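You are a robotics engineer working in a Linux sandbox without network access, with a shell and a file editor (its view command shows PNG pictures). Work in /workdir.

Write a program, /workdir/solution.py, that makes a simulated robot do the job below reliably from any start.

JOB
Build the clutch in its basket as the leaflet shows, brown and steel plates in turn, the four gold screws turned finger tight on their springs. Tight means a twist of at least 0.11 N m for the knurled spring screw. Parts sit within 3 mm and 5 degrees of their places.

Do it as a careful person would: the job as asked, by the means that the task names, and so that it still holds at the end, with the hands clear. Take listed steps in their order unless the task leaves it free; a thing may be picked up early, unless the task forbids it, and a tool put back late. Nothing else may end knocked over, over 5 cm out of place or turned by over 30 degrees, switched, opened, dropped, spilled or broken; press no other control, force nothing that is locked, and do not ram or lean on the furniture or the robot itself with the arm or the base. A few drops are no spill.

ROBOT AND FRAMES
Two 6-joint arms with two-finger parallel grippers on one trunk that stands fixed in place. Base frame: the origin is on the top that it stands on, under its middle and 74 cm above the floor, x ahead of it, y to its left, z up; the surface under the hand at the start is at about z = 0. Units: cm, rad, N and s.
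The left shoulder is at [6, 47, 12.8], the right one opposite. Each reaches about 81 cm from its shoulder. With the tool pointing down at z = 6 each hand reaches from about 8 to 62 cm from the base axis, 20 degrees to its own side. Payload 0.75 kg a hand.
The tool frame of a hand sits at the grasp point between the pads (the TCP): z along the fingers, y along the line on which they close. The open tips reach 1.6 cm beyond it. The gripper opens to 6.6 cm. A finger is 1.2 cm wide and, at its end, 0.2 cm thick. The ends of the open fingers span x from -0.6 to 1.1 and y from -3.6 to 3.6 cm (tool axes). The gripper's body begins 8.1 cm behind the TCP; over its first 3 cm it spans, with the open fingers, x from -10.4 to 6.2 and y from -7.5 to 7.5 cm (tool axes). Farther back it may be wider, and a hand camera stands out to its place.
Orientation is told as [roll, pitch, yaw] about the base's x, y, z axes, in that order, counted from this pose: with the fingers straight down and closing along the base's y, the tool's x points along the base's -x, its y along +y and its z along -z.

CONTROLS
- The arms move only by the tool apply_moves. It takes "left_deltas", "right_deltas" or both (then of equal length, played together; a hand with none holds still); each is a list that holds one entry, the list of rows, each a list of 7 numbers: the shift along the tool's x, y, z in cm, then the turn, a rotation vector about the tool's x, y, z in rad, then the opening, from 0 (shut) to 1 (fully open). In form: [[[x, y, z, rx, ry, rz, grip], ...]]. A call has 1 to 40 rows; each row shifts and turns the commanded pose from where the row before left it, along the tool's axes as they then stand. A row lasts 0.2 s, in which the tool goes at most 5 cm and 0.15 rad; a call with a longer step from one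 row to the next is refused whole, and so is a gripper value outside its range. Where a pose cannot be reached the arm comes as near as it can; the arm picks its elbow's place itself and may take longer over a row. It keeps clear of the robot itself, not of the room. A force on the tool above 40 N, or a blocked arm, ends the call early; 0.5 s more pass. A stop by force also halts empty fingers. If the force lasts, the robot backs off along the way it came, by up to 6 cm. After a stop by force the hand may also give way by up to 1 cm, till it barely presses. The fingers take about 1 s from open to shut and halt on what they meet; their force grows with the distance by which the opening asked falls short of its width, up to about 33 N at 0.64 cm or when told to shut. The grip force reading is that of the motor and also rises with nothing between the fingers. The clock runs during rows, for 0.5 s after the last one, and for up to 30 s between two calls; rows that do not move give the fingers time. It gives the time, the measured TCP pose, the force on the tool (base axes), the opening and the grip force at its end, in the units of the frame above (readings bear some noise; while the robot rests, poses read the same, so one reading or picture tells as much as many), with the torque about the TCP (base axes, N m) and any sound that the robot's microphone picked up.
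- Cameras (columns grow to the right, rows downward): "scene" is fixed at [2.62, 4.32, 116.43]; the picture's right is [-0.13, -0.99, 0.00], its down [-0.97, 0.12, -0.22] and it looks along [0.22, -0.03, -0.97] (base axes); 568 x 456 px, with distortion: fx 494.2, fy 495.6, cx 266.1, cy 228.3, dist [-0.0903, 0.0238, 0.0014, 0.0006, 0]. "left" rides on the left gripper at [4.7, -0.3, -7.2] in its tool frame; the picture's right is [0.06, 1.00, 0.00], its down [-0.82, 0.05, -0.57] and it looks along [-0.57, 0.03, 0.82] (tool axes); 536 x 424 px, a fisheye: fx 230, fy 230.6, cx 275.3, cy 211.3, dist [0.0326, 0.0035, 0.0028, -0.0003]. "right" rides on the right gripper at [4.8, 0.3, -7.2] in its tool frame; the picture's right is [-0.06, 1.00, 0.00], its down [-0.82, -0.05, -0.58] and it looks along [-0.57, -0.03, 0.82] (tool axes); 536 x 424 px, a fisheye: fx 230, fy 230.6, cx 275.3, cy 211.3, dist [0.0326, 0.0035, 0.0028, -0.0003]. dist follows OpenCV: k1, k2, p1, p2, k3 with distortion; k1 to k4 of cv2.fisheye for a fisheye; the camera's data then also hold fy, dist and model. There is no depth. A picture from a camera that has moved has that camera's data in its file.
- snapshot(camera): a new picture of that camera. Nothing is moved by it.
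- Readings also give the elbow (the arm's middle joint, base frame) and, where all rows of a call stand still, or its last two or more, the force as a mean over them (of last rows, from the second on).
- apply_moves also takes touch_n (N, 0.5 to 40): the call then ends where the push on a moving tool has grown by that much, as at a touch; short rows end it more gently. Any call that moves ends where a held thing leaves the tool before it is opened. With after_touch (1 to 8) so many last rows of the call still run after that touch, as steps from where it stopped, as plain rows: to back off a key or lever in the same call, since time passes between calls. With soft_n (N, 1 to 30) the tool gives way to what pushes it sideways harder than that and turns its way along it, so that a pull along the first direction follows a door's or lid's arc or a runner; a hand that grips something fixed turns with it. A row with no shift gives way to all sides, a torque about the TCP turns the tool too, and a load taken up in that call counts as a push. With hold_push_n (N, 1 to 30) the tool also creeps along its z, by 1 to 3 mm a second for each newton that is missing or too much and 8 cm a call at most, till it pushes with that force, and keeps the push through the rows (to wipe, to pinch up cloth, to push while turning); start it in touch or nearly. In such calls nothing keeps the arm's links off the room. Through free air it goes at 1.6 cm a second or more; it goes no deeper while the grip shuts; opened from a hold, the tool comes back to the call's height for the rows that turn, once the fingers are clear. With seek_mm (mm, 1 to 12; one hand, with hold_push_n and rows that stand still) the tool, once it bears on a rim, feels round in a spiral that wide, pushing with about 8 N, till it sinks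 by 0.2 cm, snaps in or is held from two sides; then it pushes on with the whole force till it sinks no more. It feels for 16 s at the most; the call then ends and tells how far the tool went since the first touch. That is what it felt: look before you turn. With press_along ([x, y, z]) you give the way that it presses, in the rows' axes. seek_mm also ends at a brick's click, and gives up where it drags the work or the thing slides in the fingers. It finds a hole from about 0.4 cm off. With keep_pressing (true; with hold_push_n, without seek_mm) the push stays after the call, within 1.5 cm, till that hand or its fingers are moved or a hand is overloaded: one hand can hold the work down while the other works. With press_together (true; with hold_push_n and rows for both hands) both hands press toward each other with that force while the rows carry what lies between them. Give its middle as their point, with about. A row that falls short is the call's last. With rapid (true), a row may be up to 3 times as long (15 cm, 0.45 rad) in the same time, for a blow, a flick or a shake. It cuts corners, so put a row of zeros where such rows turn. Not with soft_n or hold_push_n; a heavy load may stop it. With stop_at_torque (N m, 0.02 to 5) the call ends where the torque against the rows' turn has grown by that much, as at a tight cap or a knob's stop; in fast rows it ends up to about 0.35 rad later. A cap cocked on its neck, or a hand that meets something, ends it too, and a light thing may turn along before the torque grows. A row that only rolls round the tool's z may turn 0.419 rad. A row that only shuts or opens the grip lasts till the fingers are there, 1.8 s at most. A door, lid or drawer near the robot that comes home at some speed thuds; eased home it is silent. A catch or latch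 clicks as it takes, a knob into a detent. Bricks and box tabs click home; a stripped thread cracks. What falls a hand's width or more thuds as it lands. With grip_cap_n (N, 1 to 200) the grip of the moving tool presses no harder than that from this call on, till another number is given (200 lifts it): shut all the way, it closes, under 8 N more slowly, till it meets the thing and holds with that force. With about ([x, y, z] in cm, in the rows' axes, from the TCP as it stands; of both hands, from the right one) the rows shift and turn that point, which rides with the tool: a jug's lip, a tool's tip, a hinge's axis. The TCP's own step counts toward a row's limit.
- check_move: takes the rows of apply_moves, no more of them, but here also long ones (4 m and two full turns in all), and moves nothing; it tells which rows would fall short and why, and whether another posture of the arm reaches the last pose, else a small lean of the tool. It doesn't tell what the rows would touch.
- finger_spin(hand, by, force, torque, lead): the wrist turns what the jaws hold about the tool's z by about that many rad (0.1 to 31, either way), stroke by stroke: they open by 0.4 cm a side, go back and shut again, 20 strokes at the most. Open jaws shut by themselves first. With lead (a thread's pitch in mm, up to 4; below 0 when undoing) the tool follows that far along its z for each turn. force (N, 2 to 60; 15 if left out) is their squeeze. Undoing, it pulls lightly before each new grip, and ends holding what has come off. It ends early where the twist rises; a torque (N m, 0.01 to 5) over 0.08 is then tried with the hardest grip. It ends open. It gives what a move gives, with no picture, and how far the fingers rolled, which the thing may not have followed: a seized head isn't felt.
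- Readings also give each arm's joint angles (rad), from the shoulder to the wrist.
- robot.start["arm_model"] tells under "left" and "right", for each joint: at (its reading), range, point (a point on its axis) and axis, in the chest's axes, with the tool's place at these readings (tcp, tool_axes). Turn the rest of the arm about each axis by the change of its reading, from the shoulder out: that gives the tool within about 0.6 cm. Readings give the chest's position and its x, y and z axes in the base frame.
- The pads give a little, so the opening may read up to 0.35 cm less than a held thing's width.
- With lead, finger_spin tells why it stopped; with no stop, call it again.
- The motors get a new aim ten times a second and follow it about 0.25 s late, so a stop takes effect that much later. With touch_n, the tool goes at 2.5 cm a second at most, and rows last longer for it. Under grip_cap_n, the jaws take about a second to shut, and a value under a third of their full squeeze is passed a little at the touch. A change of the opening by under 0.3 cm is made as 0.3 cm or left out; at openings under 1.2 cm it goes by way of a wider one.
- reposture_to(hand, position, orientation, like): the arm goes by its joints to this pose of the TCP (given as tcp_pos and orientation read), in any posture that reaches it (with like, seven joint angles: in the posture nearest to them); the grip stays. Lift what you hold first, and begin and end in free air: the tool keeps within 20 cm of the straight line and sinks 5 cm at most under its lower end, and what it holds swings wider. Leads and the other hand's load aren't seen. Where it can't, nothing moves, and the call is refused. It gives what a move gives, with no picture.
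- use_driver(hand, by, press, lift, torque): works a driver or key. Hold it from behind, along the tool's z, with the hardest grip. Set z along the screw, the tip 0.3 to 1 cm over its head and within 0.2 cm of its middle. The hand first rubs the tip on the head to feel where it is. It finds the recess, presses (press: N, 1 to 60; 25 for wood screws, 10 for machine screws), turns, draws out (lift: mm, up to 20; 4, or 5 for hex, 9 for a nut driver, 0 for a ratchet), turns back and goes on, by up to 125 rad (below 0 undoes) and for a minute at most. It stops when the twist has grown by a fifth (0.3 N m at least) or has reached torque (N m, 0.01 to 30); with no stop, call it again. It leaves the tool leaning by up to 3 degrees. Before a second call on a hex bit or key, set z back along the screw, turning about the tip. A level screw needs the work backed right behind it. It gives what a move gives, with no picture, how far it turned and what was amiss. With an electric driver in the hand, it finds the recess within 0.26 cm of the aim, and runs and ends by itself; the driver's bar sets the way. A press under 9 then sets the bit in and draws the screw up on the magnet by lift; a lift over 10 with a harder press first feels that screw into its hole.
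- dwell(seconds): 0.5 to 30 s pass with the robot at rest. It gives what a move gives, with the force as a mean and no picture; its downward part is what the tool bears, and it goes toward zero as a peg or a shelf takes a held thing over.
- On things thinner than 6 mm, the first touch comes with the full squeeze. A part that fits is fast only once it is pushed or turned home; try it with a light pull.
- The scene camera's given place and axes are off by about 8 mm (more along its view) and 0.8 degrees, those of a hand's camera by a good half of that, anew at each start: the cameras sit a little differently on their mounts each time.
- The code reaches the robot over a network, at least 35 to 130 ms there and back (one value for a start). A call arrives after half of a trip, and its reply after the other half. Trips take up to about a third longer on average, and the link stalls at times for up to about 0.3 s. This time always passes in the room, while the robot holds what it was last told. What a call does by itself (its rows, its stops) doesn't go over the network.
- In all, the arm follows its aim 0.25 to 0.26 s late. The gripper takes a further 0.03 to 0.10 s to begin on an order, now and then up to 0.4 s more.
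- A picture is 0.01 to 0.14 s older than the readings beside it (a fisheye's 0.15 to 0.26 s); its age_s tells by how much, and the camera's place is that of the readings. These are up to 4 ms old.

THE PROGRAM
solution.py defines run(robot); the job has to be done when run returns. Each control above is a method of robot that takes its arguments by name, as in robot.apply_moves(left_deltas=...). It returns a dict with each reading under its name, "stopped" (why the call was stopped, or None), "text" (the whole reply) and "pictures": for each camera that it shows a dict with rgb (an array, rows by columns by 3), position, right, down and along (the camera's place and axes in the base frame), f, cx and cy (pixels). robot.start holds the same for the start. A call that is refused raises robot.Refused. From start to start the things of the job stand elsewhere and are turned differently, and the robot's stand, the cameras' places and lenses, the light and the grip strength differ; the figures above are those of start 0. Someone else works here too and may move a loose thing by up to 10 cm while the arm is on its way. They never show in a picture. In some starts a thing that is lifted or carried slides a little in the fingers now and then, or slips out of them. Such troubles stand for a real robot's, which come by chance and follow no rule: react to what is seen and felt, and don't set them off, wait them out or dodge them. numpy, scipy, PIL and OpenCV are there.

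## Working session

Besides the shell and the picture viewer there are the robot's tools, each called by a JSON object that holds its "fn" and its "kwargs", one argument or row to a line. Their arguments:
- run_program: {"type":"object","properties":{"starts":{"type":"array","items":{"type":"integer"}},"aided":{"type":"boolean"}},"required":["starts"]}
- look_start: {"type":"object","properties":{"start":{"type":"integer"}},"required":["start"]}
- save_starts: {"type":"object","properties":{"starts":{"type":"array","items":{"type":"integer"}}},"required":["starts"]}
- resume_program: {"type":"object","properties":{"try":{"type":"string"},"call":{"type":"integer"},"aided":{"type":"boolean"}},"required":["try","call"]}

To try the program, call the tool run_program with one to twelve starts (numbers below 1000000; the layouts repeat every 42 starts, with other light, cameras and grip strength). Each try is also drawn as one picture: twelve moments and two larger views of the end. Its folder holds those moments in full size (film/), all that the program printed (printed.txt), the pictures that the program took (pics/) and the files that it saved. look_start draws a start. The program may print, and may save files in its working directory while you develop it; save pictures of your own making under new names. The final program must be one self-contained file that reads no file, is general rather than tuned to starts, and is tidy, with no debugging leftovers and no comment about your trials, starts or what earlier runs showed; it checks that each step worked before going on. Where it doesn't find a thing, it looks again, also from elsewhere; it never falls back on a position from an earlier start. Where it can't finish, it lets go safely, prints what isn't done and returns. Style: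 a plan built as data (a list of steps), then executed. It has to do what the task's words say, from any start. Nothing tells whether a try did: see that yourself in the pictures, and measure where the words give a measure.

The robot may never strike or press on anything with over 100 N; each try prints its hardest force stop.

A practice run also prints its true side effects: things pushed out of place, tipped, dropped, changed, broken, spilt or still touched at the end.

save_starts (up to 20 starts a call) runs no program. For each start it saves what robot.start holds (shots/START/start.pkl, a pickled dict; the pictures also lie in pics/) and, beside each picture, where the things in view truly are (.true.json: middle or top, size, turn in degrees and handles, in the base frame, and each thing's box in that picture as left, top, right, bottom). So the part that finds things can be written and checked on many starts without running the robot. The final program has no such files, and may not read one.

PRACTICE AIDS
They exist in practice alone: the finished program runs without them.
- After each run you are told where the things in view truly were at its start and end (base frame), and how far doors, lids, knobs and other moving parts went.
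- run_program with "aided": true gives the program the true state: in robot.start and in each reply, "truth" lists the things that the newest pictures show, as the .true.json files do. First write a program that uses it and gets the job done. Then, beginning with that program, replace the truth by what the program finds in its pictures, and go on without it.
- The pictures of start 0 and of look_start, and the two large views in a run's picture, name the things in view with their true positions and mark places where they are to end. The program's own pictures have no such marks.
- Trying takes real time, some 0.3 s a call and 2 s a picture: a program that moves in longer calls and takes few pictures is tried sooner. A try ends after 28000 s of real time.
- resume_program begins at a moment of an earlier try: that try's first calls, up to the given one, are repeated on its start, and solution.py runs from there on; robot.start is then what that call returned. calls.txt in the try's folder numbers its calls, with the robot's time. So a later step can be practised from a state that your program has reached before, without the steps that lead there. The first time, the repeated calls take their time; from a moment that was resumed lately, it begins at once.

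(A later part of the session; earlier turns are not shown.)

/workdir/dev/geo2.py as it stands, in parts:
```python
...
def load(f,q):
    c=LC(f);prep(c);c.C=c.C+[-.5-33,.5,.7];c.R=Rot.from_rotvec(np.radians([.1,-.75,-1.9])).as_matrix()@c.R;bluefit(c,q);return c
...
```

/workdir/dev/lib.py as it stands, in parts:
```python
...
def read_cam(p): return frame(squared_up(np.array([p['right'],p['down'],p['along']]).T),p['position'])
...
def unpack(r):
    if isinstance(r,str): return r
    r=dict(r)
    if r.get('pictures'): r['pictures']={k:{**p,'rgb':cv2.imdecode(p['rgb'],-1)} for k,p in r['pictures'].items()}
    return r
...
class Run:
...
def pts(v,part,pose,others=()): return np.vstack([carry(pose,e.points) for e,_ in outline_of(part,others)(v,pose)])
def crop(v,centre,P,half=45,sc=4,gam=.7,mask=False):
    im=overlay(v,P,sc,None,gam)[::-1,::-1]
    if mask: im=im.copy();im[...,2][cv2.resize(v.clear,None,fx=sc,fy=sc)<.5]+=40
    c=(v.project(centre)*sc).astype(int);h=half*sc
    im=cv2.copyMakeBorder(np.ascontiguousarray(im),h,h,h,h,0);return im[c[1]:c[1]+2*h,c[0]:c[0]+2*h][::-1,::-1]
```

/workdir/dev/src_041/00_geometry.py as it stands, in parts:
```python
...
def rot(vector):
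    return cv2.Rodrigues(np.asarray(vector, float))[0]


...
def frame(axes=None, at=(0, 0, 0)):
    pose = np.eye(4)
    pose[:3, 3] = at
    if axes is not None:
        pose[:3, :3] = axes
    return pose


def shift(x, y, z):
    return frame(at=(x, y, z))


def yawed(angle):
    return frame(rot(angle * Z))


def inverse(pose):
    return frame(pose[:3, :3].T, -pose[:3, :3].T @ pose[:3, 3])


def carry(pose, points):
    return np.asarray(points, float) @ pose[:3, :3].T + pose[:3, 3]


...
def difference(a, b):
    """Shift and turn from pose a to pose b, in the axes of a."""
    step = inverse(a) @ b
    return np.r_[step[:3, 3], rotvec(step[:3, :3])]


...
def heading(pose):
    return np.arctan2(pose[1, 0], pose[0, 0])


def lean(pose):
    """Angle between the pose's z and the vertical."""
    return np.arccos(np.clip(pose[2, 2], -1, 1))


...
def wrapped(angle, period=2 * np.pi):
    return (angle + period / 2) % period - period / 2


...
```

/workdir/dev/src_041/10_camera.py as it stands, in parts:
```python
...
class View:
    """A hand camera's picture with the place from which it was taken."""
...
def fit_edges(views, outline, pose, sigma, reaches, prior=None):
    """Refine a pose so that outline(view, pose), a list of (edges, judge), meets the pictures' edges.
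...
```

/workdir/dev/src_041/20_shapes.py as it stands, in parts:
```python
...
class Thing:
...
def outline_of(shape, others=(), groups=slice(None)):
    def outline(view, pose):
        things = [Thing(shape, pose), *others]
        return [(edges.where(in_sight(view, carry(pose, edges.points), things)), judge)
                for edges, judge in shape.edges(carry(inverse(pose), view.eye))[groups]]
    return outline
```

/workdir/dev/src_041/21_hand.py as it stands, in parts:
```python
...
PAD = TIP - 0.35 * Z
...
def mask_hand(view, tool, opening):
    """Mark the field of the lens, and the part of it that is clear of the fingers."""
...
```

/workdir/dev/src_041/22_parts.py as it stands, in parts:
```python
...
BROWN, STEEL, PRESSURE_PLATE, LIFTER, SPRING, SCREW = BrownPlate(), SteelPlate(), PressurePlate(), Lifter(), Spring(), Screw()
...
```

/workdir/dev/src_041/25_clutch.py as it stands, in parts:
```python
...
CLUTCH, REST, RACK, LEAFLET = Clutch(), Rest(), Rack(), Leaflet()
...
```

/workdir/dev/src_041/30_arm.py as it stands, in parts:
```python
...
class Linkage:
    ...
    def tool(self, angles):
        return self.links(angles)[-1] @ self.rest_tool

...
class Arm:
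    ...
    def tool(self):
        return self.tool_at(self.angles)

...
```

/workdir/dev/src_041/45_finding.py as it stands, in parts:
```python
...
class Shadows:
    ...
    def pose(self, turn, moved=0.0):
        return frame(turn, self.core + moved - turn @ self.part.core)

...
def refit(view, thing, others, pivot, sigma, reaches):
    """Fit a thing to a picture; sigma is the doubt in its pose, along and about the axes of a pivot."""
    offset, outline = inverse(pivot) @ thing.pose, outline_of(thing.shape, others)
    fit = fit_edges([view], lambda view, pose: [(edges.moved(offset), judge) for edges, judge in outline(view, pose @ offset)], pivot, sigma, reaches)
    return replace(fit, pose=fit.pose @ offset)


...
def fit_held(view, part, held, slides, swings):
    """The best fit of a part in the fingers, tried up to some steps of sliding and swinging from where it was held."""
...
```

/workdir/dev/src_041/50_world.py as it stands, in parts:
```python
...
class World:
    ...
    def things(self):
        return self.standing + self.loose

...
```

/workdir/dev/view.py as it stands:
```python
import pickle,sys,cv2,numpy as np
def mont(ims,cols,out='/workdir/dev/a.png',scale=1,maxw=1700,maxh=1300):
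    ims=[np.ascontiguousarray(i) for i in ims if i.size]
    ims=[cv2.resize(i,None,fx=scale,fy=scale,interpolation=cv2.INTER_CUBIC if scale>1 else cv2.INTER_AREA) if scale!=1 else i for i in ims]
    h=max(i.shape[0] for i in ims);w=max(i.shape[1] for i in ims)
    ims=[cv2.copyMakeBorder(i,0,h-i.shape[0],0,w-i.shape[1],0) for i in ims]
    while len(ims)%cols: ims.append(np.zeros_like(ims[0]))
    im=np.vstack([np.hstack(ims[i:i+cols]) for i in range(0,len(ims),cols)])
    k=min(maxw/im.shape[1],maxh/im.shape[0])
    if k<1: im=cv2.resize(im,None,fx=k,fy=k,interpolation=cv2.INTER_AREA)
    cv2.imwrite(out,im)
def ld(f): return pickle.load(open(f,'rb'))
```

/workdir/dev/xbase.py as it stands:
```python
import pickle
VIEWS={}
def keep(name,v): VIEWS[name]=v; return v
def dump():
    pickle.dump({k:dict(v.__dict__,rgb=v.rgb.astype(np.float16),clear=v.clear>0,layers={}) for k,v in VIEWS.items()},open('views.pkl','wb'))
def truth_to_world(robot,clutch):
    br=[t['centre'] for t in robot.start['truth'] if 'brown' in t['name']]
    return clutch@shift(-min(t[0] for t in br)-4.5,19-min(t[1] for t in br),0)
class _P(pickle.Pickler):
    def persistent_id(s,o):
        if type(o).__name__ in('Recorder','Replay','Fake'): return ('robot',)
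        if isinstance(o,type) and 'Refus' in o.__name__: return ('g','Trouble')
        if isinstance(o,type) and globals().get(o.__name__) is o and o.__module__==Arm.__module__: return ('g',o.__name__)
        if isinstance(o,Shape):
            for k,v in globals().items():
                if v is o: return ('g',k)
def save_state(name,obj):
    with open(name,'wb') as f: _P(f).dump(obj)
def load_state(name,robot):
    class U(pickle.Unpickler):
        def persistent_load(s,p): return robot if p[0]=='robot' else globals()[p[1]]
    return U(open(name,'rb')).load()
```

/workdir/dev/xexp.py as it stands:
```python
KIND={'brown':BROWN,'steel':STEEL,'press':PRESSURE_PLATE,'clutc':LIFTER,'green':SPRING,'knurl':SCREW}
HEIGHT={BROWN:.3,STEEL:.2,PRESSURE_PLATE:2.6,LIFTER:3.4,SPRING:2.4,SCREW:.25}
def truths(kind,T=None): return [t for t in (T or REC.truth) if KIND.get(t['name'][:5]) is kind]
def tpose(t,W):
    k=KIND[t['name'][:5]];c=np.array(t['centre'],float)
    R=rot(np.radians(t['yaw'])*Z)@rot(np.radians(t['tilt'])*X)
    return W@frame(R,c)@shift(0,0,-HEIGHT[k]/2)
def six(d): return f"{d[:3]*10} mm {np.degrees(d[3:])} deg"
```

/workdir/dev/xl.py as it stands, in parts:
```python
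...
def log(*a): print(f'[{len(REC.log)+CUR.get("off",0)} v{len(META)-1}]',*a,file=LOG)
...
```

```bash
cd /workdir/runs; awk '/===== second steel/,/===== third/' 043_start308488/log.txt | cut -c1-190; cat 042_start308488/pics/293_right.json; cat ../src/10_camera.py
```

```text
[234 v67] ===== second steel plate t 355.3 cpu 32
[241 v69] locate steel plate [ 23.7 -35.4   0.9] score 0.92 truth err [ 0.5 -0.5 -0.8] tilt 10/9 yaw -90
[241 v69] route 3.2 direct
[241 v69] PICK steel plate right [ 23.7 -35.4   0.9] slope 0.16 upper True table False open 3.1
[245 v70] spot (1.6 -0.8 0.3 mm|-0.4 0.2 0.3) 0.97 0.97 n106 truth err [ 1.9  0.4 -0.2] tilt 10/10 yaw -90
[251 v70] grasp right w 1.44 of 1.55 miss (0.8 -1.4 1.0 mm|1.4 0.7 0.3)
[253 v71] hold (-0.4 0.1 0.7 mm|0.2 -0.2 0.1) w 1.44 [9] max 0.83 n75 truth err [0.8 1.  0.1] tilt 9/9 yaw -90
[253 v71] INSERT right slope 0.03
[255 v72] hold (0.4 0.2 -0.4 mm|-0.3 0.9 -0.7) w 1.44 [9] max 0.79 n77 truth err [-0.9  0.5 -0.9] tilt 1/1 yaw 90
[255 v72]  clutch (-0.4 0.1 -0.0 mm|0.1 0.1 0.0) 0.89/0.89 n251 part at (0.4 0.5 108.1 mm|-0.3 1.0 -0.8)
[258 v73] hold (-0.1 -0.3 0.0 mm|-0.4 -0.7 0.5) w 1.44 [9] max 0.73 n77 truth err [-0.8  0.4 -0.4] tilt 1/1 yaw 90
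[258 v73]  clutch (-0.2 0.1 -0.2 mm|-0.0 0.1 0.0) 0.91/0.92 n209 part at (-0.7 -0.7 71.8 mm|0.2 -0.7 0.5)
[260 v74] hold (-0.2 -0.0 -0.2 mm|0.3 -0.4 0.2) w 1.44 [9] max 0.77 n77 truth err [-0.5  0.4 -1.1] tilt 1/1 yaw 90
[260 v74]  clutch (-0.2 0.0 -0.3 mm|0.1 0.1 -0.1) 0.94/0.93 n199 part at (-0.4 0.5 73.2 mm|0.3 -1.2 0.5)
[262 v75] hold (-0.0 -0.0 -0.0 mm|0.1 -0.2 0.0) w 1.44 [9] max 0.83 n77 truth err [-0.3  0.2 -1.2] tilt 1/1 yaw 90
[262 v75]  clutch (-0.4 -0.1 -0.4 mm|0.0 0.2 -0.0) 0.93/0.93 n199 part at (-0.0 0.2 73.2 mm|0.2 -1.5 0.2)
[265 v76] hold (-0.0 0.1 0.3 mm|0.1 0.6 -0.0) w 1.44 [9] max 0.79 n77 truth err [-0.1  0.5 -0.4] tilt 1/1 yaw 90
[265 v76]  clutch (-0.3 0.1 -0.0 mm|0.0 0.1 0.1) 0.94/0.93 n190 part at (-0.9 -0.6 67.6 mm|-0.5 -0.2 -0.2)
[265 v76] lowered True
[271 v77]  clutch (-0.4 -0.1 -0.2 mm|0.0 0.0 -0.0) 0.91/0.92 n351
[271 v77] settled (-1.2 -0.0 -1.6 mm|0.1 0.0 0.3) 0.79 0.78 0.74 0.64 0.46 n110 truth err [-0.2  1.  -0.6] tilt 0/0 yaw 90
[271 v77] ===== third brown plate t 414.5 cpu 37
{"position": [27.4, -30.96, 14.05], "right": [0.9904, -0.0986, 0.097], "down": [-0.1366, -0.8091, 0.5715], "along": [0.0222, -0.5792, -0.8148], "f": 230.0, "cx": 275.3, "cy": 211.3, "fy": 230.6, "dist": [0.0326, 0.0035, 0.0028, -0.0003], "model": "fisheye", "age_s": 0.175}# ---------------------------------------------------------------- pictures

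class View:
    """A hand camera's picture with the place from which it was taken."""

    def __init__(self, picture, pose, white=(1, 1, 1)):
        self.pose = pose
        self.focal = np.array([picture["f"], picture.get("fy", picture["f"])])
        self.middle = np.array([picture["cx"], picture["cy"]])
        self.lens = np.array(picture["dist"], float)[:4]
        self.rgb = cv2.GaussianBlur(np.minimum(picture["rgb"] * np.float32(white), np.float32(255 * min(white))), (0, 0), 0.6)
        self.field = self.clear = self.tool = self.angles = self.opening = None
        self.layers = {}

    @property
    def eye(self):
        return self.pose[:3, 3]

    def stretch(self, angle):
        square = angle * angle
        k = self.lens
        return 1 + square * (k[0] + square * (k[1] + square * (k[2] + square * k[3])))

    def project(self, points):
        local = (np.asarray(points, float) - self.eye) @ self.pose[:3, :3]
        radius = np.hypot(local[..., 0], local[..., 1]) + 1e-12
        angle = np.arctan2(radius, local[..., 2])
        return local[..., :2] * (angle * self.stretch(angle) / radius)[..., None] * self.focal + self.middle

    def rays(self, pixels):
        flat = (np.asarray(pixels, float) - self.middle) / self.focal
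        bent = np.hypot(flat[..., 0], flat[..., 1]) + 1e-12
        angle = bent
        for _ in range(6):
            angle = bent / self.stretch(angle)
        local = np.concatenate([flat * (np.sin(angle) / bent)[..., None], np.cos(angle)[..., None]], -1)
        return local @ self.pose[:3, :3].T

    def at_height(self, pixels, z):
        rays = self.rays(pixels)
        return self.eye + rays * ((z - self.eye[2]) / np.minimum(rays[..., 2], -1e-3))[..., None]

    def sample(self, image, pixels, smooth=cv2.INTER_LINEAR):
        flat = np.asarray(pixels, np.float32).reshape(-1, 2)
        grid = np.zeros((len(flat) // 256 + 1, 256, 2), np.float32)
        grid.reshape(-1, 2)[:len(flat)] = flat
        values = cv2.remap(image, grid, None, smooth).reshape((-1,) + image.shape[2:])
        return values[:len(flat)].reshape(np.shape(pixels)[:-1] + image.shape[2:])

    def shows(self, colour, pixels):
        """How much of a colour the picture has at the pixels."""
        if colour not in self.layers:
            self.layers[colour] = colour(self.rgb).astype(np.float32)
        return self.sample(self.layers[colour], pixels)

    def sees(self, points):
        pixels = self.project(points)
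        between = np.abs((points - self.tool[:3, 3]) @ self.tool[:3, 1]) < self.opening / 2 + 0.15
        return np.where(between, self.sample(self.field, pixels), self.sample(self.clear, pixels)) > 0.5


@dataclass
class Edges:
    """Points on a model's edges; seen from outside, the body lies to the left of the direction."""
    points: np.ndarray
    directions: np.ndarray

    def __add__(self, other):
        return Edges(np.vstack([self.points, other.points]), np.vstack([self.directions, other.directions]))

    def __len__(self):
        return len(self.points)

    def where(self, keep):
        return Edges(self.points[keep], self.directions[keep])

    def moved(self, pose):
        return Edges(carry(pose, self.points), self.directions @ pose[:3, :3].T)

    def reversed(self):
        return Edges(self.points, -self.directions)

    def mirrored(self):
        return self + Edges(self.points * [1, -1, 1], self.directions * [-1, 1, -1])

    def around(self, count, phase=0.0):
        return joined([self.moved(yawed(phase + 2 * np.pi * k / count)) for k in range(count)])


def joined(pieces):
    return Edges(np.vstack([e.points for e in pieces]), np.vstack([e.directions for e in pieces]))


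def line(a, b, count, margin=0.12):
    a, b = np.array(a, float), np.array(b, float)
    return Edges(a + np.linspace(margin, 1 - margin, count)[:, None] * (b - a), np.tile(unit(b - a), (count, 1)))


def arc(radius, z, count, half=np.pi, centre=(0, 0)):
    angle = half * (2 * (np.arange(count) + 0.5) / count - 1)
    c, s = np.cos(angle), np.sin(angle)
    return Edges(np.c_[centre[0] + radius * c, centre[1] + radius * s, np.full(count, z)], np.c_[-s, c, 0 * c])


def edge_normals(view, edges):
    """The edges' pixels, and there the unit vectors along the edge and out of the body."""
    pixels = view.project(edges.points)
    along = unit(view.project(edges.points + 0.01 * edges.directions) - pixels)
    return pixels, along, along[:, ::-1] * [-1, 1]


def find_edges(view, edges, reach, judge=None):
    """Search across each model edge for the picture's edge; judge(inner, outer) rates the colours beside it."""
    pixels, along, out = edge_normals(view, edges)
    steps = np.arange(-reach - 2.5, reach + 2.51, 0.5)
    across = pixels[:, None] + out[:, None] * steps[:, None]
    profile = sum(view.sample(view.rgb, across + side * along[:, None], cv2.INTER_CUBIC) for side in (-1, 0, 1)) / 3
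    slope = np.linalg.norm(profile[:, 5:-3] - profile[:, 3:-5], axis=2)
    before, here, after = slope[:, :-2], slope[:, 1:-1], slope[:, 2:]
    steps = steps[5:-5]
    score = np.minimum(here, 25) * ((here > before) & (here >= after) & (here > 3.5))
    if judge is not None:
        score = score * judge(profile[:, 1:-9], profile[:, 9:-1])
    rows, best = np.arange(len(pixels)), (score * np.exp(-0.8 * (steps / reach) ** 2)).argmax(1)
    before, here, after = before[rows, best], here[rows, best], after[rows, best]
    offset = steps[best] + np.clip(0.25 * (before - after) / np.minimum(before - 2 * here + after, -1e-6), -0.3, 0.3)
    return pixels + out * offset[:, None], out, np.clip(score[rows, best] / 12, 0, 1)


@dataclass
class Fit:
    pose: np.ndarray
    support: float
    count: int
    covariance: np.ndarray

    @property
    def spread(self):
        return np.sqrt(np.diag(self.covariance))


def fit_edges(views, outline, pose, sigma, reaches, prior=None):
    """Refine a pose so that outline(view, pose), a list of (edges, judge), meets the pictures' edges.

    sigma is the uncertainty of the prior pose: shifts along and turns about its own axes.
    """
    prior = pose if prior is None else prior
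    stiffness = np.diag(1 / np.square(sigma))
    normal, support, count = stiffness, 0.0, 0
    for reach in reaches:
        found = [(view, edges.points, *find_edges(view, edges.moved(pose), reach, judge))
                 for view in views for edges, judge in outline(view, pose) if len(edges)]
        if not found:
            return Fit(pose, 0.0, 0, np.diag(np.square(sigma)))
        trust = np.concatenate([entry[4] for entry in found])

        def misses(trial):
            return np.concatenate([((view.project(carry(trial, points)) - seen) * out).sum(1)
                                   for view, points, seen, out, _ in found])

        miss = misses(pose)
        slopes = np.stack([(misses(pose @ nudge(step)) - miss) / 1e-4 for step in 1e-4 * np.eye(6)], 1)
        step, off = np.zeros(6), difference(prior, pose)
        for width in np.geomspace(max(reach, 1.0), max(reach / 5, 0.35), 5):
            weight = trust / (1 + ((miss + slopes @ step) / width) ** 2) / max(0.6, reach / 3) ** 2
            normal = slopes.T @ (slopes * weight[:, None]) + stiffness
            step = -np.linalg.solve(normal, slopes.T @ (weight * miss) + stiffness @ off)
        pose = pose @ nudge(step)
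        count = len(trust)
        support = float(np.mean((trust > 0.25) & (np.abs(miss + slopes @ step) < 0.9)))
    return Fit(pose, support, count, np.linalg.inv(normal))
```

```bash
cd /workdir; cat src/45_finding.py; sed -n 60,100p dev/lib.py
```

```text
# ---------------------------------------------------------------- finding things in pictures

class Chart:
    """The pictures laid onto a level plane and averaged."""
    CELL = 0.2

    def __init__(self, views, low, high, z):
        self.points = lattice(np.arange(low[0], high[0], self.CELL), np.arange(low[1], high[1], self.CELL), [z])[:, :, 0]
        self.sheets = []
        for view in views:
            distance = np.linalg.norm(self.points - view.eye, axis=2)
            pixels = view.project(self.points).astype(np.float32)
            weight = view.sample(view.clear, pixels) * ramp((view.eye[2] - z) / distance, 0.3, 0.7) * (30 / distance) ** 3
            self.sheets.append((view, pixels, weight.astype(np.float32)))
        self.cover = sum(weight for _, _, weight in self.sheets)

    def of(self, colour):
        return sum(weight * view.shows(colour, pixels) for view, pixels, weight in self.sheets) / (self.cover + 0.01)

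    def matches(self, shape, turns, least):
        """Scores and level poses, the best first, at which the shape's footprint has its colour and the border round it has not."""
        cells = int((shape.size + shape.border) / self.CELL)
        ticks = self.CELL * np.arange(-cells, cells + 1)
        layer, scores = self.of(shape.colours[0]), []
        for turn in turns:
            gap = shape.footprint(lattice(ticks, ticks, [0])[:, :, 0] @ rot(turn * Z))
            inner, outer = gap < 0, (gap > 0.35 * shape.border) & (gap < shape.border)
            scores.append(cv2.filter2D(layer, -1, inner / inner.sum() - outer / outer.sum(), borderType=cv2.BORDER_REPLICATE))
        best = np.max(scores, 0)
        peaks = np.argwhere((best > least) & (best == ndimage.maximum_filter(best, int(min(shape.size, 6) / self.CELL) | 1)))
        return [(best[i, j], shift(*self.points[i, j]) @ yawed(turns[np.argmax([score[i, j] for score in scores])]))
                for i, j in sorted(peaks, key=lambda peak: -best[tuple(peak)])]


def best_views(views, points, others, count):
    """The nearest views that show most of the points."""
    near = sorted(views, key=lambda view: np.linalg.norm(view.eye - points.mean(0)))
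    near = [view for view in near if view.sees(points).mean() > 0.55][:2 * count]
    return [view for view in near if in_sight(view, points, others).mean() > 0.5][:count]


def find_fixtures(views, shape, chart, others):
    fits = []
    for _, guess in chart.matches(shape, shape.turns, 0.12)[:3 * shape.most]:
        pose = frame(guess[:3, :3], guess[:3, 3] * [1, 1, 0])
        chosen = best_views(views, carry(pose, shape.edges(Z)[0][0].points), [], 4)
        fits.append(fit_edges(chosen, outline_of(shape, others), pose, [1, 1, 0.1, 0.005, 0.005, 0.1], shape.reaches))
    found = []
    for fit in sorted(fits, key=lambda fit: -fit.support):
        if fit.support > 0.55 and fit.count > 60 and all(thing.distance(carry(fit.pose, Z)) > 3 for thing in found + others):
            found.append(Thing(shape, shift(*fit.pose[:2, 3], 0) @ yawed(heading(fit.pose))))
    return found[:shape.most]


class Shadows:
    """How well a part, turned in various ways about its core, covers its colours in the pictures."""

    def __init__(self, views, part, core, turns):
        self.part, self.core, self.turns = part, core, np.array(turns)
        self.marks = [(view, *self.cast(view)) for view in views]

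    def cast(self, view):
        """March a sheaf of rays up to the part; gives where each comes nearest, and its weight for each colour."""
        part = self.part
        reach = np.linalg.norm(part.hull.centres - part.core, axis=1).max() + part.margin
        ticks = np.arange(-reach, reach, part.grain)
        sheaf = lattice(ticks, ticks, [0]).reshape(-1, 3)
        sheaf = sheaf[np.linalg.norm(sheaf, axis=1) < reach] @ turn_onto(Z, unit(self.core - view.eye)).T
        rays = unit(sheaf + self.core - view.eye)
        points, rays = (sheaf - reach * rays) @ self.turns + part.core, rays @ self.turns
        closest, gap = points, np.full(points.shape[:2], np.inf)
        for _ in range(16):
            ahead = part.distance(points)
            closest, gap = np.where((ahead < gap)[..., None], points, closest), np.minimum(gap, ahead)
            points = points + rays * np.maximum(ahead, 0)[..., None]
        struck = np.argmin([solid.distance(closest) for solid in part.solids], 0)
        offsets = (closest - part.core) @ self.turns.transpose(0, 2, 1)
        seen = view.sees(self.core + offsets)
        hits = {colour: seen & (gap < 0.03) & np.array([own is colour for own in part.colours])[struck] for colour in part.colours}
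        border = seen & (gap > 0.08) & (gap < part.margin)
        area = hits[part.colours[0]].sum(1, keepdims=True) + 3
        weights = {colour: 1.5 * hit / area for colour, hit in hits.items()}
        weights[part.colours[0]] = hits[part.colours[0]] / area - border / (border.sum(1, keepdims=True) + 3)
        used = np.argsort(gap >= part.margin, axis=1, kind="stable")[:, :(gap < part.margin).sum(1).max()]
        return np.take_along_axis(offsets, used[..., None], 1), {colour: np.take_along_axis(weight, used, 1) for colour, weight in weights.items()}

    def rate(self, shifts):
        """A score up to about 1 for each shift (rows) and turn (columns)."""
        scores = 0
        for view, offsets, weights in self.marks:
            slides = view.project(self.core + shifts) - view.project(self.core)
            pixels = view.project(self.core + offsets).astype(np.float32) + slides.astype(np.float32)[:, None, None]
            scores += sum(((view.shows(colour, pixels) - 0.3) * weight).sum(2) for colour, weight in weights.items())
        lowest = [self.part.lowest(self.pose(turn)) for turn in self.turns] + shifts[:, 2:]
        return scores / len(self.marks) - 0.5 * np.maximum(-0.15 - lowest, 0)

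    def pose(self, turn, moved=0.0):
        return frame(turn, self.core + moved - turn @ self.part.core)

    def best(self, step, across, upward, count=1):
        """The best poses and their scores within some steps, no two turned alike."""
        level = step * np.arange(-across, across + 1)
        shifts = lattice(level, level, step * np.arange(-upward, upward + 1)).reshape(-1, 3)
        scores = self.rate(shifts) - 0.01 * np.linalg.norm(shifts, axis=1, keepdims=True)
        chosen = []
        for k in np.argsort(-scores.max(0)):
            if len(chosen) < count and all(self.turns[k][:, 2] @ self.turns[j][:, 2] < np.cos(self.part.unlike) for j in chosen):
                chosen.append(k)
        return [(self.pose(self.turns[k], shifts[scores[:, k].argmax()]), scores[:, k].max()) for k in chosen]


def refit(view, thing, others, pivot, sigma, reaches):
    """Fit a thing to a picture; sigma is the doubt in its pose, along and about the axes of a pivot."""
    offset, outline = inverse(pivot) @ thing.pose, outline_of(thing.shape, others)
    fit = fit_edges([view], lambda view, pose: [(edges.moved(offset), judge) for edges, judge in outline(view, pose @ offset)], pivot, sigma, reaches)
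    return replace(fit, pose=fit.pose @ offset)


def swung(pivot, by):
    """The motion that turns things about a pivot's y."""
    return pivot @ frame(rot(by * Y)) @ inverse(pivot)


def fit_held(view, part, held, slides, swings):
    """The best fit of a part in the fingers, tried up to some steps of sliding and swinging from where it was held."""
    pad = view.tool @ frame(at=PAD)
    fits = []
    for slide, swing in product(range(-slides, slides + 1), range(-swings, swings + 1)):
        guess = Thing(part, pad @ nudge([0.1 * slide, 0, 0.05 * slide, 0, 0.065 * swing, 0]) @ frame(at=-PAD) @ held)
        fit = refit(view, guess, [], pad, [0.12, 0.04, 0.07 + 0.04 * slides, 0.03, 0.06, 0.03], part.reaches)
        fits.append((fit.support * min(1, fit.count / 30) - 0.01 * np.hypot(slide, swing), fit))
    return max(fits, key=lambda entry: entry[0])[1]


def shadow_score(views, part, pose):
    return Shadows(views, part, carry(pose, part.core), [pose[:3, :3]]).rate(np.zeros((1, 3)))[0, 0]


def face_colour(views, part, pose, others):
    """How much of its usual colour the pictures show on a part's upper face."""
    face = carry(pose, part.face)
    shown = [view.shows(part.colours[0], view.project(face[in_sight(view, face, others)]))
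             for view in views if unit(view.eye - pose[:3, 3]) @ pose[:3, 2] > 0.3]
    return sum(map(np.sum, shown)) / (part.coloured * sum(map(len, shown)) + 1)


def likeness(views, part, fit, others):
    """A score up to about 1. A plate need not stand out by its colour: it may lie on bare metal, or lean and mirror the table."""
    score = (1 - part.edge_share) * shadow_score(views, part, fit.pose) + part.edge_share * fit.support
    if not part.folds:
        return score
    return max(score, (fit.support - 0.1) * max(ramp(face_colour(views, part, fit.pose, others), 0.3, 0.8), ramp(lean(fit.pose), 0.15, 0.4)))


def keyed(views, part, pose):
    """A plate's pose, turned about its axis until its tabs, teeth or holes meet the pictures."""
    marks = [(view, *part.edges(carry(inverse(pose), view.eye))[-1]) for view in views]
    turns = [pose[:3, :3] @ rot(turn * Z) for turn in np.arange(0, 2 * np.pi / part.folds, 0.045)]
    shadows = Shadows(views, part, carry(pose, part.core), turns)
    edges = [np.mean([find_edges(view, edges.moved(shadows.pose(turn)), 2, judge)[2].mean() for view, edges, judge in marks]) for turn in turns]
    return shadows.pose(turns[np.argmax(edges + 2 * shadows.rate(np.zeros((1, 3)))[0])])


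def agreed(views, part, pose, others):
    """Each picture is a little off by itself, so the place is the mean of what they show singly."""
    depth = 0.02 if part is SPRING else 0.5
    fits = [fit_edges([view], outline_of(part, others), pose, [0.4, 0.4, depth, 0.01, 0.01, 0.01], (3, 2, 1.5)) for view in views]
    weights = [np.linalg.inv(fit.covariance[:3, :3] + 0.12 ** 2 * np.eye(3)) for fit in fits]
    return pose @ frame(at=np.linalg.solve(sum(weights), sum(weight @ difference(pose, fit.pose)[:3] for weight, fit in zip(weights, fits))))


def polished(views, part, pose, others):
    """A part's pose fitted to the pictures' edges from close to it; and a score up to about 1."""
    sigma = [0.2, 0.2, 0.2, 0.12, 0.12, 0.05]
    if part.folds:
        pose = keyed(views, part, fit_edges(views, outline_of(part, others, slice(1)), pose, sigma, (5, 3, 2)).pose)
    fit = fit_edges(views, outline_of(part, others), pose, sigma, (4, 3, 2, 1.5))
    return fit.pose, likeness(views, part, fit, others)


def locate(views, part, guess, others, finely=True):
    """The pose of a part whose core lies near the guess, turned in any way; and a score up to about 1."""
    pose, steps = guess, round(1 / part.grain)
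    for _ in range(1 + finely):
        (pose, score), = Shadows(views, part, carry(pose, part.core), [pose[:3, :3]]).best(1.5 * part.grain, steps, steps)
        if score > 0.5:
            break
    results = [polished(views, part, guess, others) if finely and part.folds else (pose, 0.0)]
    turns = [turn_onto(guess[:3, 2], axis) @ guess[:3, :3] for axis in part.axes]
    guesses = Shadows(views, part, carry(pose, part.core), turns).best(part.grain, 1, 1, part.guesses if finely else 1) if score > 0.12 else []
    for pose, _ in guesses:
        (pose, score), = Shadows(views, part, carry(pose, part.core), [pose[:3, :3]]).best(part.grain / 2, 3, 3)
        if finely or part.folds:
            pose, score = polished(views, part, pose, others)
        results.append((pose, score))
        if len(results) > 4 and max(score for _, score in results) > 0.86:
            break
    pose, score = max(results, key=lambda result: result[1] + 0.04 * part.is_steady(result[0]))
    return (agreed(views, part, pose, others) if finely else pose), score


def is_taken(thing, others):
    """Whether other things already fill the place of a thing."""
    if isinstance(thing.shape, SmallPart):
        return any(other.distance(thing.core) < 0.35 or (other.shape is SPRING and np.linalg.norm(other.core - thing.core) < 1.2) for other in others)
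    return any(np.mean(other.distance(carry(thing.pose, thing.shape.face)) < 0.35) > 0.4 for other in others)


def is_borne(thing, others):
    """Whether a thing lies on the table or on other things."""
    return thing.shape.lowest(thing.pose) < 1.6 or any(other.distance(thing.rims).min() < 0.7 for other in others)


def find_parts(views, part, charts, others, count, rejected=()):
    """Up to count such parts beside the other things, the surest first."""
    found, tried = [], list(rejected)
    for _, guess in sorted((match for chart in charts for match in chart.matches(part, [0.0], 0.14)), key=lambda match: -match[0]):
        thing = Thing(part, guess @ frame(at=-part.core))
        known = others + [earlier for earlier, _ in found]
        if is_taken(thing, known) or not is_borne(thing, known) or any(apart(guess, earlier) < 1.3 for earlier in tried):
            continue
        if len(tried) > len(rejected) + count + 6 or sum(score > 0.62 for _, score in found) >= count:
            break
        tried.append(guess)
        chosen = best_views(views, thing.rims, others, 4)
        if len(chosen) > 1:
            thing.pose, score = locate(chosen, part, thing.pose, others, finely=False)
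            if score > part.least_score and not is_taken(thing, known):
                found.append((thing, score))
    return [thing for thing, _ in sorted(found, key=lambda entry: -entry[1])[:count]]
        v=View(unpack(r)['pictures'][m['side']],m['pose'],m['white']);v.tool,v.angles=m['tool'],m['angles'];mask_hand(v,v.tool,m['opening']);v.m=m;v.index=i;return v
    def things(s,i,built=None): return [Thing(NAMED[n],p) for n,p,b in s.meta[i]['things'] if n in NAMED and built in(None,b)]
    def truth(s,i,part,near):
        T=truths(part,s.meta[i]['truth']);t=min(T,key=lambda t:np.linalg.norm(carry(s.W,t['centre'])-near));return carry(s.W,t['centre']),t
def pts(v,part,pose,others=()): return np.vstack([carry(pose,e.points) for e,_ in outline_of(part,others)(v,pose)])
def crop(v,centre,P,half=45,sc=4,gam=.7,mask=False):
    im=overlay(v,P,sc,None,gam)[::-1,::-1]
    if mask: im=im.copy();im[...,2][cv2.resize(v.clear,None,fx=sc,fy=sc)<.5]+=40
    c=(v.project(centre)*sc).astype(int);h=half*sc
    im=cv2.copyMakeBorder(np.ascontiguousarray(im),h,h,h,h,0);return im[c[1]:c[1]+2*h,c[0]:c[0]+2*h][::-1,::-1]
```

```bash
cd /workdir/dev; cat > t35.py <<'E'
from lib import *
R=Run('043_start308488')
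d='/workdir/runs/042_start308488/pics/'
m=R.meta[71];mount=inverse(m['tool'])@m['pose'];white=m['white'];print('held dev',m['held'])
def pic(n):
    p=json.load(open(d+n+'.json'));p['rgb']=cv2.imread(d+n+'.png')[:,:,::-1].copy();return p
def view(n,opening):
    p=pic(n);cam=read_cam(p);v=View(p,cam,white);mask_hand(v,cam@inverse(mount),opening);return v
if __name__=='__main__':
    held0=R.meta[72]['held'];ims=[]
    for n in ['293_right','295_right','304_right','308_right','312_right','314_right']:
        v=view(n,1.2);res=[]
        for yaw in np.radians(np.arange(-30,30,2)):
            f=fit_held(v,STEEL,held0@yawed(yaw),1,1);res.append((f.support,np.degrees(yaw),f))
        print(n,' '.join('%d:%.2f'%(y,s) for s,y,f in res))
        s,y,f=max(res,key=lambda r:r[0]);print('  best',y,s,np.round(difference(held0,inverse(v.tool)@f.pose)*[10,10,10,57.3,57.3,57.3],1),'pad in part',carry(inverse(f.pose)@v.tool,PAD))
        ims.append(crop(v,carry(f.pose,0*Z),pts(v,STEEL,f.pose),130,2))
    cv2.imwrite('a.png',np.vstack([np.hstack(ims[:3]),np.hstack(ims[3:])]))
E
python t35.py
```

```text
held dev [[-0.496  0.868  0.012  0.204]
 [ 0.868  0.496 -0.024 -4.719]
 [-0.027 -0.002 -1.     1.467]
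 [ 0.     0.     0.     1.   ]]
293_right -29:0.74 -28:0.79 -26:0.77 -24:0.76 -22:0.74 -20:0.66 -18:0.66 -16:0.72 -14:0.72 -12:0.75 -10:0.66 -8:0.69 -6:0.69 -4:0.66 -2:0.71 0:0.67 2:0.69 4:0.68 6:0.66 8:0.70 10:0.67 12:0.73 14:0.67 16:0.65 18:0.68 20:0.70 22:0.71 24:0.72 26:0.80 28:0.80
  best 26.0 0.7971014492753623 [-0.6  1.3 -1.2 -0.9 -4.1 28.5] pad in part [-2.214 -4.33   0.14 ]
295_right -29:0.79 -28:0.82 -26:0.82 -24:0.73 -22:0.75 -20:0.75 -18:0.72 -16:0.76 -14:0.72 -12:0.60 -10:0.76 -8:0.76 -6:0.72 -4:0.69 -2:0.71 0:0.67 2:0.64 4:0.69 6:0.72 8:0.71 10:0.76 12:0.71 14:0.72 16:0.77 18:0.79 20:0.74 22:0.71 24:0.76 26:0.69 28:0.83
  best 28.0 0.8309859154929577 [ 0.2  1.3 -0.9 -1.7 -3.7 30.6] pad in part [-2.447 -4.204  0.054]
304_right -29:0.85 -28:0.83 -26:0.83 -24:0.81 -22:0.68 -20:0.68 -18:0.74 -16:0.68 -14:0.65 -12:0.63 -10:0.62 -8:0.58 -6:0.62 -4:0.60 -2:0.59 0:0.56 2:0.62 4:0.65 6:0.67 8:0.63 10:0.58 12:0.62 14:0.61 16:0.62 18:0.67 20:0.66 22:0.68 24:0.69 26:0.79 28:0.79
  best -29.999999999999996 0.8450704225352113 [ -0.2   1.3   0.5   0.   -0.1 -28. ] pad in part [ 2.351 -4.253 -0.033]
308_right -29:0.89 -28:0.87 -26:0.87 -24:0.84 -22:0.71 -20:0.76 -18:0.72 -16:0.71 -14:0.69 -12:0.72 -10:0.68 -8:0.69 -6:0.70 -4:0.65 -2:0.72 0:0.64 2:0.63 4:0.61 6:0.71 8:0.64 10:0.66 12:0.65 14:0.69 16:0.64 18:0.73 20:0.67 22:0.64 24:0.66 26:0.75 28:0.86
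  best -29.999999999999996 0.8873239436619719 [ -0.1   1.5  -1.    0.9  -2.2 -28.3] pad in part [ 2.374 -4.263  0.141]
312_right -29:0.83 -28:0.86 -26:0.90 -24:0.86 -22:0.78 -20:0.79 -18:0.66 -16:0.75 -14:0.68 -12:0.65 -10:0.68 -8:0.65 -6:0.72 -4:0.64 -2:0.74 0:0.74 2:0.70 4:0.82 6:0.81 8:0.78 10:0.67 12:0.70 14:0.73 16:0.76 18:0.75 20:0.81 22:0.74 24:0.72 26:0.72 28:0.77
  best -26.0 0.9014084507042254 [ -0.2   1.5  -0.1   0.3  -0.7 -28. ] pad in part [ 2.357 -4.273  0.048]
314_right -29:0.89 -28:0.90 -26:0.89 -24:0.87 -22:0.72 -20:0.71 -18:0.68 -16:0.65 -14:0.65 -12:0.65 -10:0.66 -8:0.66 -6:0.65 -4:0.75 -2:0.63 0:0.72 2:0.68 4:0.74 6:0.75 8:0.67 10:0.66 12:0.66 14:0.71 16:0.72 18:0.73 20:0.71 22:0.77 24:0.77 26:0.75 28:0.77
  best -28.0 0.9014084507042254 [ -0.2   1.4   0.1   0.2  -0.6 -28. ] pad in part [ 2.351 -4.261  0.021]
```

View /workdir/dev/a.png

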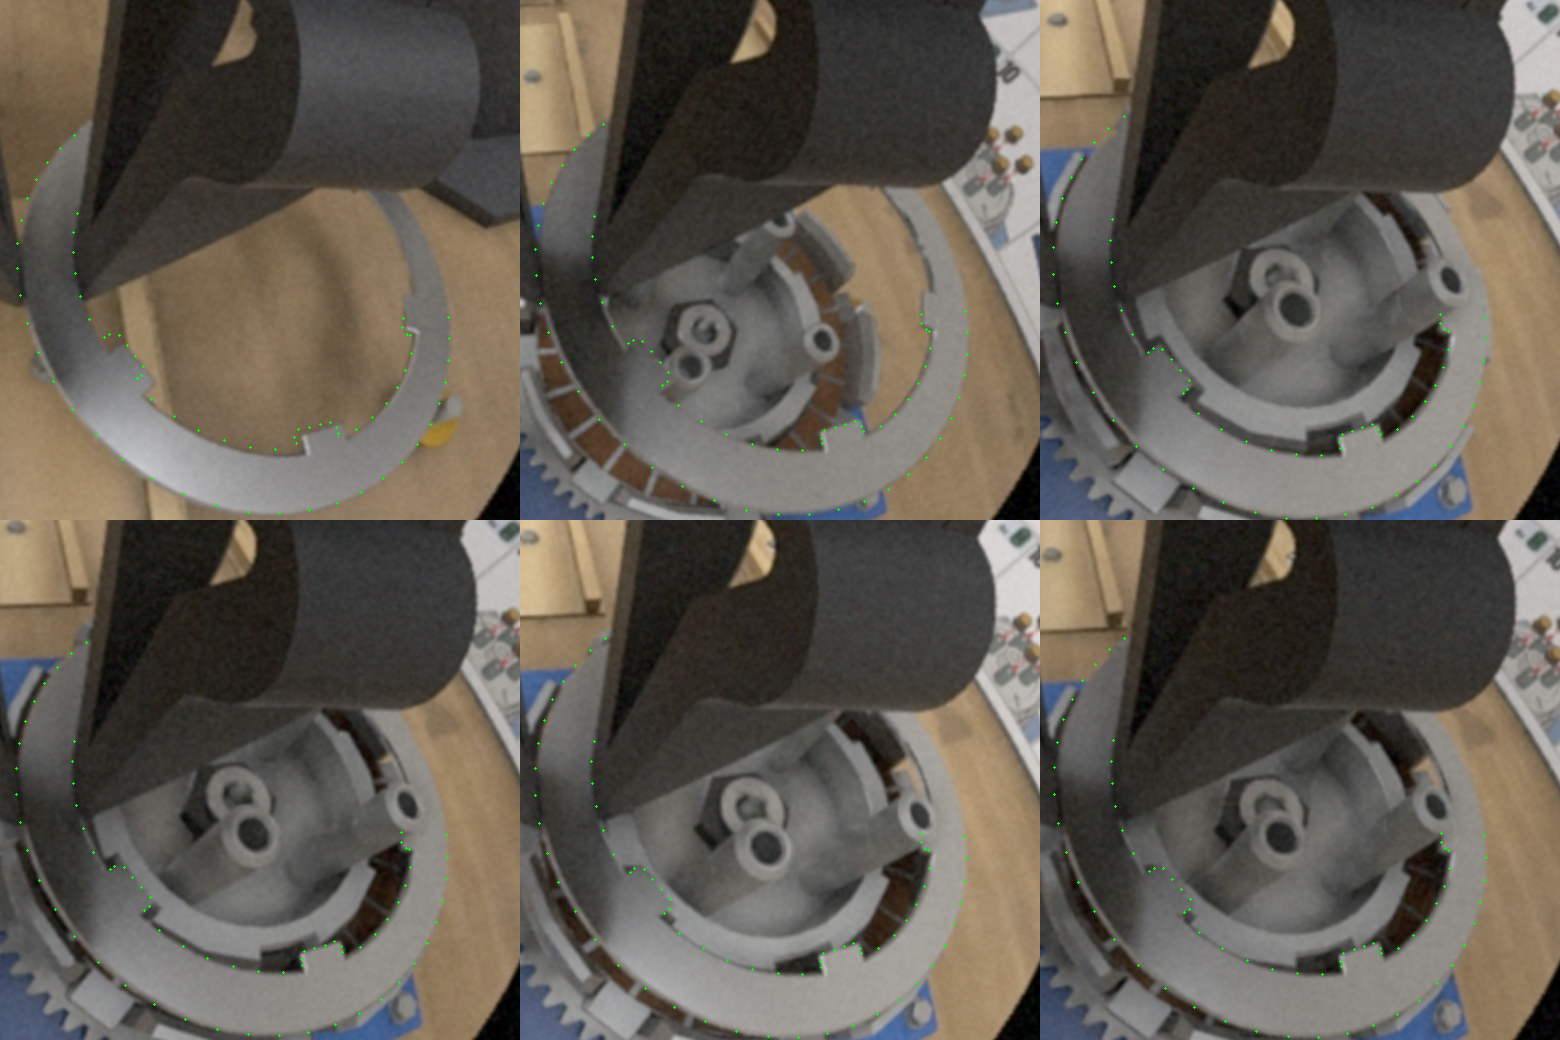

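```bash
cd /workdir/dev; cat > t36.py <<'E'
from t35 import *
held0=R.meta[72]['held']@yawed(np.radians(-28))
C=R.meta[76]['clutch'];built=R.things(76,True)
# reading -> calibrated offset from dev run
r=R.log[R.meta[76]['call']][2];off=R.meta[76]['pose']@inverse(read_cam(unpack(r)['pictures']['right']))
ims=[]
for n in ['295_right','304_right','308_right','312_right','314_right','315_right']:
    v=view(n,1.2);v.pose=off@v.pose;mask_hand(v,v.pose@inverse(mount),1.2)
    f=fit_held(v,STEEL,held0,1,1)
    o=outline_of(CLUTCH,[*built,Thing(STEEL,f.pose)])
    c=max((fit_edges([v],o,C,[.6]*3+[.04]*3,re) for re in ((14,10,6,4,2,1.5),(6,4,2,1.5))),key=lambda f:f.support)
    rel=inverse(c.pose)@f.pose
    print(n,'%.2f %.2f'%(f.support,c.support),'ring in clutch',rel[:3,3],'yaw',np.degrees(wrapped(heading(rel),np.pi/3)),'lean',np.degrees(lean(rel)),'held',np.round(difference(held0,inverse(v.tool)@f.pose)*[10,10,10,57.3,57.3,57.3],1))
    ims.append(crop(v,carry(f.pose,0*Z),[pts(v,STEEL,f.pose),pts(v,CLUTCH,c.pose,[Thing(STEEL,f.pose)])],130,2))
cv2.imwrite('a.png',np.vstack([np.hstack(ims[:3]),np.hstack(ims[3:])]))
v=view('283_right',2.8);v.pose=off@v.pose;mask_hand(v,v.pose@inverse(mount),2.8)
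g=v.tool@shift(0,0,3.5)@held0
for yaw in range(-30,30,3):
    f=refit(v,Thing(STEEL,g@yawed(np.radians(yaw))),[],frame(at=g[:3,3]),[.4,.4,.4,.05,.05,.02],(12,8,5,3,2,1.5));print(yaw,'%.2f'%f.support,np.round(difference(g,f.pose)*[10,10,10,57.3,57.3,57.3],1))
E
python t36.py
```

```text
held dev [[-0.496  0.868  0.012  0.204]
 [ 0.868  0.496 -0.024 -4.719]
 [-0.027 -0.002 -1.     1.467]
 [ 0.     0.     0.     1.   ]]
295_right 0.82 0.54 ring in clutch [-0.482 -0.869 11.165] yaw 0.8199080068483309 lean 3.4065427117276528 held [-0.8  1.2 -1.4  1.6 -2.   0.1]
304_right 0.83 0.58 ring in clutch [-0.359 -0.54   7.272] yaw 0.9335665111320992 lean 2.6666665646645034 held [-0.8  1.   0.5  0.  -0.1  0. ]
308_right 0.87 0.49 ring in clutch [-0.227 -0.787  7.359] yaw 0.5482897116365537 lean 2.0790423834773666 held [-0.9  1.3 -0.9  1.4 -1.4 -0.2]
312_right 0.86 0.45 ring in clutch [-0.055 -0.649  7.498] yaw -0.1862075886499198 lean 2.810943350739885 held [-0.9  1.3 -0.2  0.6 -0.5 -0.1]
314_right 0.90 0.56 ring in clutch [-0.132 -0.516  7.606] yaw 0.278442591570651 lean 3.6657344439451576 held [-0.8  1.1  0.1  0.4 -0.5  0. ]
315_right 0.87 0.49 ring in clutch [-0.169 -0.577  7.498] yaw 0.3136946471435434 lean 3.0088616028521664 held [-0.8  1.3 -1.3  1.6 -1.6 -0.1]
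-30 0.68 [ -2.5   1.9  -0.6   1.7   0.1 -29.9]
-27 0.73 [ -2.6   2.2  -0.7   1.2   0.4 -27. ]
-24 0.63 [ -2.5   1.9  -0.5   1.6   0.  -24.5]
-21 0.68 [ -2.5   2.   -0.7   1.7   0.2 -20.6]
-18 0.73 [ -2.5   2.   -0.7   1.7  -0.1 -16.7]
-15 0.68 [ -2.4   2.1  -0.8   1.4   0.4 -16. ]
-12 0.70 [ -2.5   2.1  -0.3   1.   -0.  -14.7]
-9 0.77 [-2.1  1.8 -0.9  2.   0.6 -6.5]
-6 0.89 [-1.9  2.  -0.6  1.2  0.8 -2.2]
-3 0.87 [-1.9  2.  -0.6  1.1  0.8 -2.1]
0 0.87 [-1.9  2.  -0.6  1.2  0.8 -1.9]
3 0.81 [-1.9  2.1 -0.9  1.4  1.   0.2]
6 0.76 [-1.9  2.  -1.   1.8  0.9  3.2]
9 0.69 [-2.5  2.2 -0.8  1.4  0.  11.4]
12 0.68 [-2.5  2.1 -0.8  1.4 -0.1 11.6]
15 0.73 [-2.5  1.6 -0.5  2.1 -0.9 14.6]
18 0.67 [-2.5  1.6 -0.9  2.8 -1.3 17.2]
21 0.70 [-2.4  1.7 -0.7  2.2 -0.7 20.1]
24 0.64 [-2.6  2.2 -0.7  1.3 -0.1 24. ]
27 0.71 [-2.5  2.  -0.6  1.5 -0.6 28. ]
```

```bash
cd /workdir/dev; python - <<'E'
s=open('t36.py').read()
s=s.replace("c=max((fit_edges([v],o,C,[.6]*3+[.04]*3,re) for re in ((14,10,6,4,2,1.5),(6,4,2,1.5))),key=lambda f:f.support)",
"""G=[f.pose@shift(0,0,-z)@yawed(np.radians(y)) for z in ((11,) if n[:3]=='295' else (6.8,7.3)) for y in np.arange(-180,180,60)+0 ]
    G=[g for g in G if abs(wrapped(heading(g)-heading(C)))<.5]
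    G=[frame(C[:3,:3]@rot(np.radians(y)*Z),g[:3,3]) for g in G for y in (-9,-6,-3,0,3,6,9)]
    c=max((fit_edges([v],o,g,[.6]*3+[.05]*3,re) for g in G for re in ((10,6,4,2,1.5),(6,4,2,1.5))),key=lambda f:f.support)""")
s=s[:s.index("v=view('283_right'")]
open('t36.py','w').write(s)
E
python t36.py
```

```text
held dev [[-0.496  0.868  0.012  0.204]
 [ 0.868  0.496 -0.024 -4.719]
 [-0.027 -0.002 -1.     1.467]
 [ 0.     0.     0.     1.   ]]
295_right 0.82 0.50 ring in clutch [-0.018  0.144 11.009] yaw 0.6343178509996953 lean 3.421901136428012 held [-0.8  1.2 -1.4  1.6 -2.   0.1]
304_right 0.83 0.91 ring in clutch [-0.242 -0.086  7.065] yaw 1.0310523616182206 lean 1.079278021611066 held [-0.8  1.   0.5  0.  -0.1  0. ]
308_right 0.87 0.46 ring in clutch [-0.395  0.743  7.42 ] yaw 1.1287090586606587 lean 9.160689569276151 held [-0.9  1.3 -0.9  1.4 -1.4 -0.2]
312_right 0.86 0.90 ring in clutch [-0.027  0.066  7.273] yaw 0.16881870971514584 lean 2.8037529693102474 held [-0.9  1.3 -0.2  0.6 -0.5 -0.1]
314_right 0.90 0.90 ring in clutch [-0.056 -0.05   7.414] yaw 0.43497871280996836 lean 0.19066190946548978 held [-0.8  1.1  0.1  0.4 -0.5  0. ]
315_right 0.87 0.91 ring in clutch [-0.038 -0.059  7.285] yaw 0.37987041588586 lean 1.392916687266371 held [-0.8  1.3 -1.3  1.6 -1.6 -0.1]
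```

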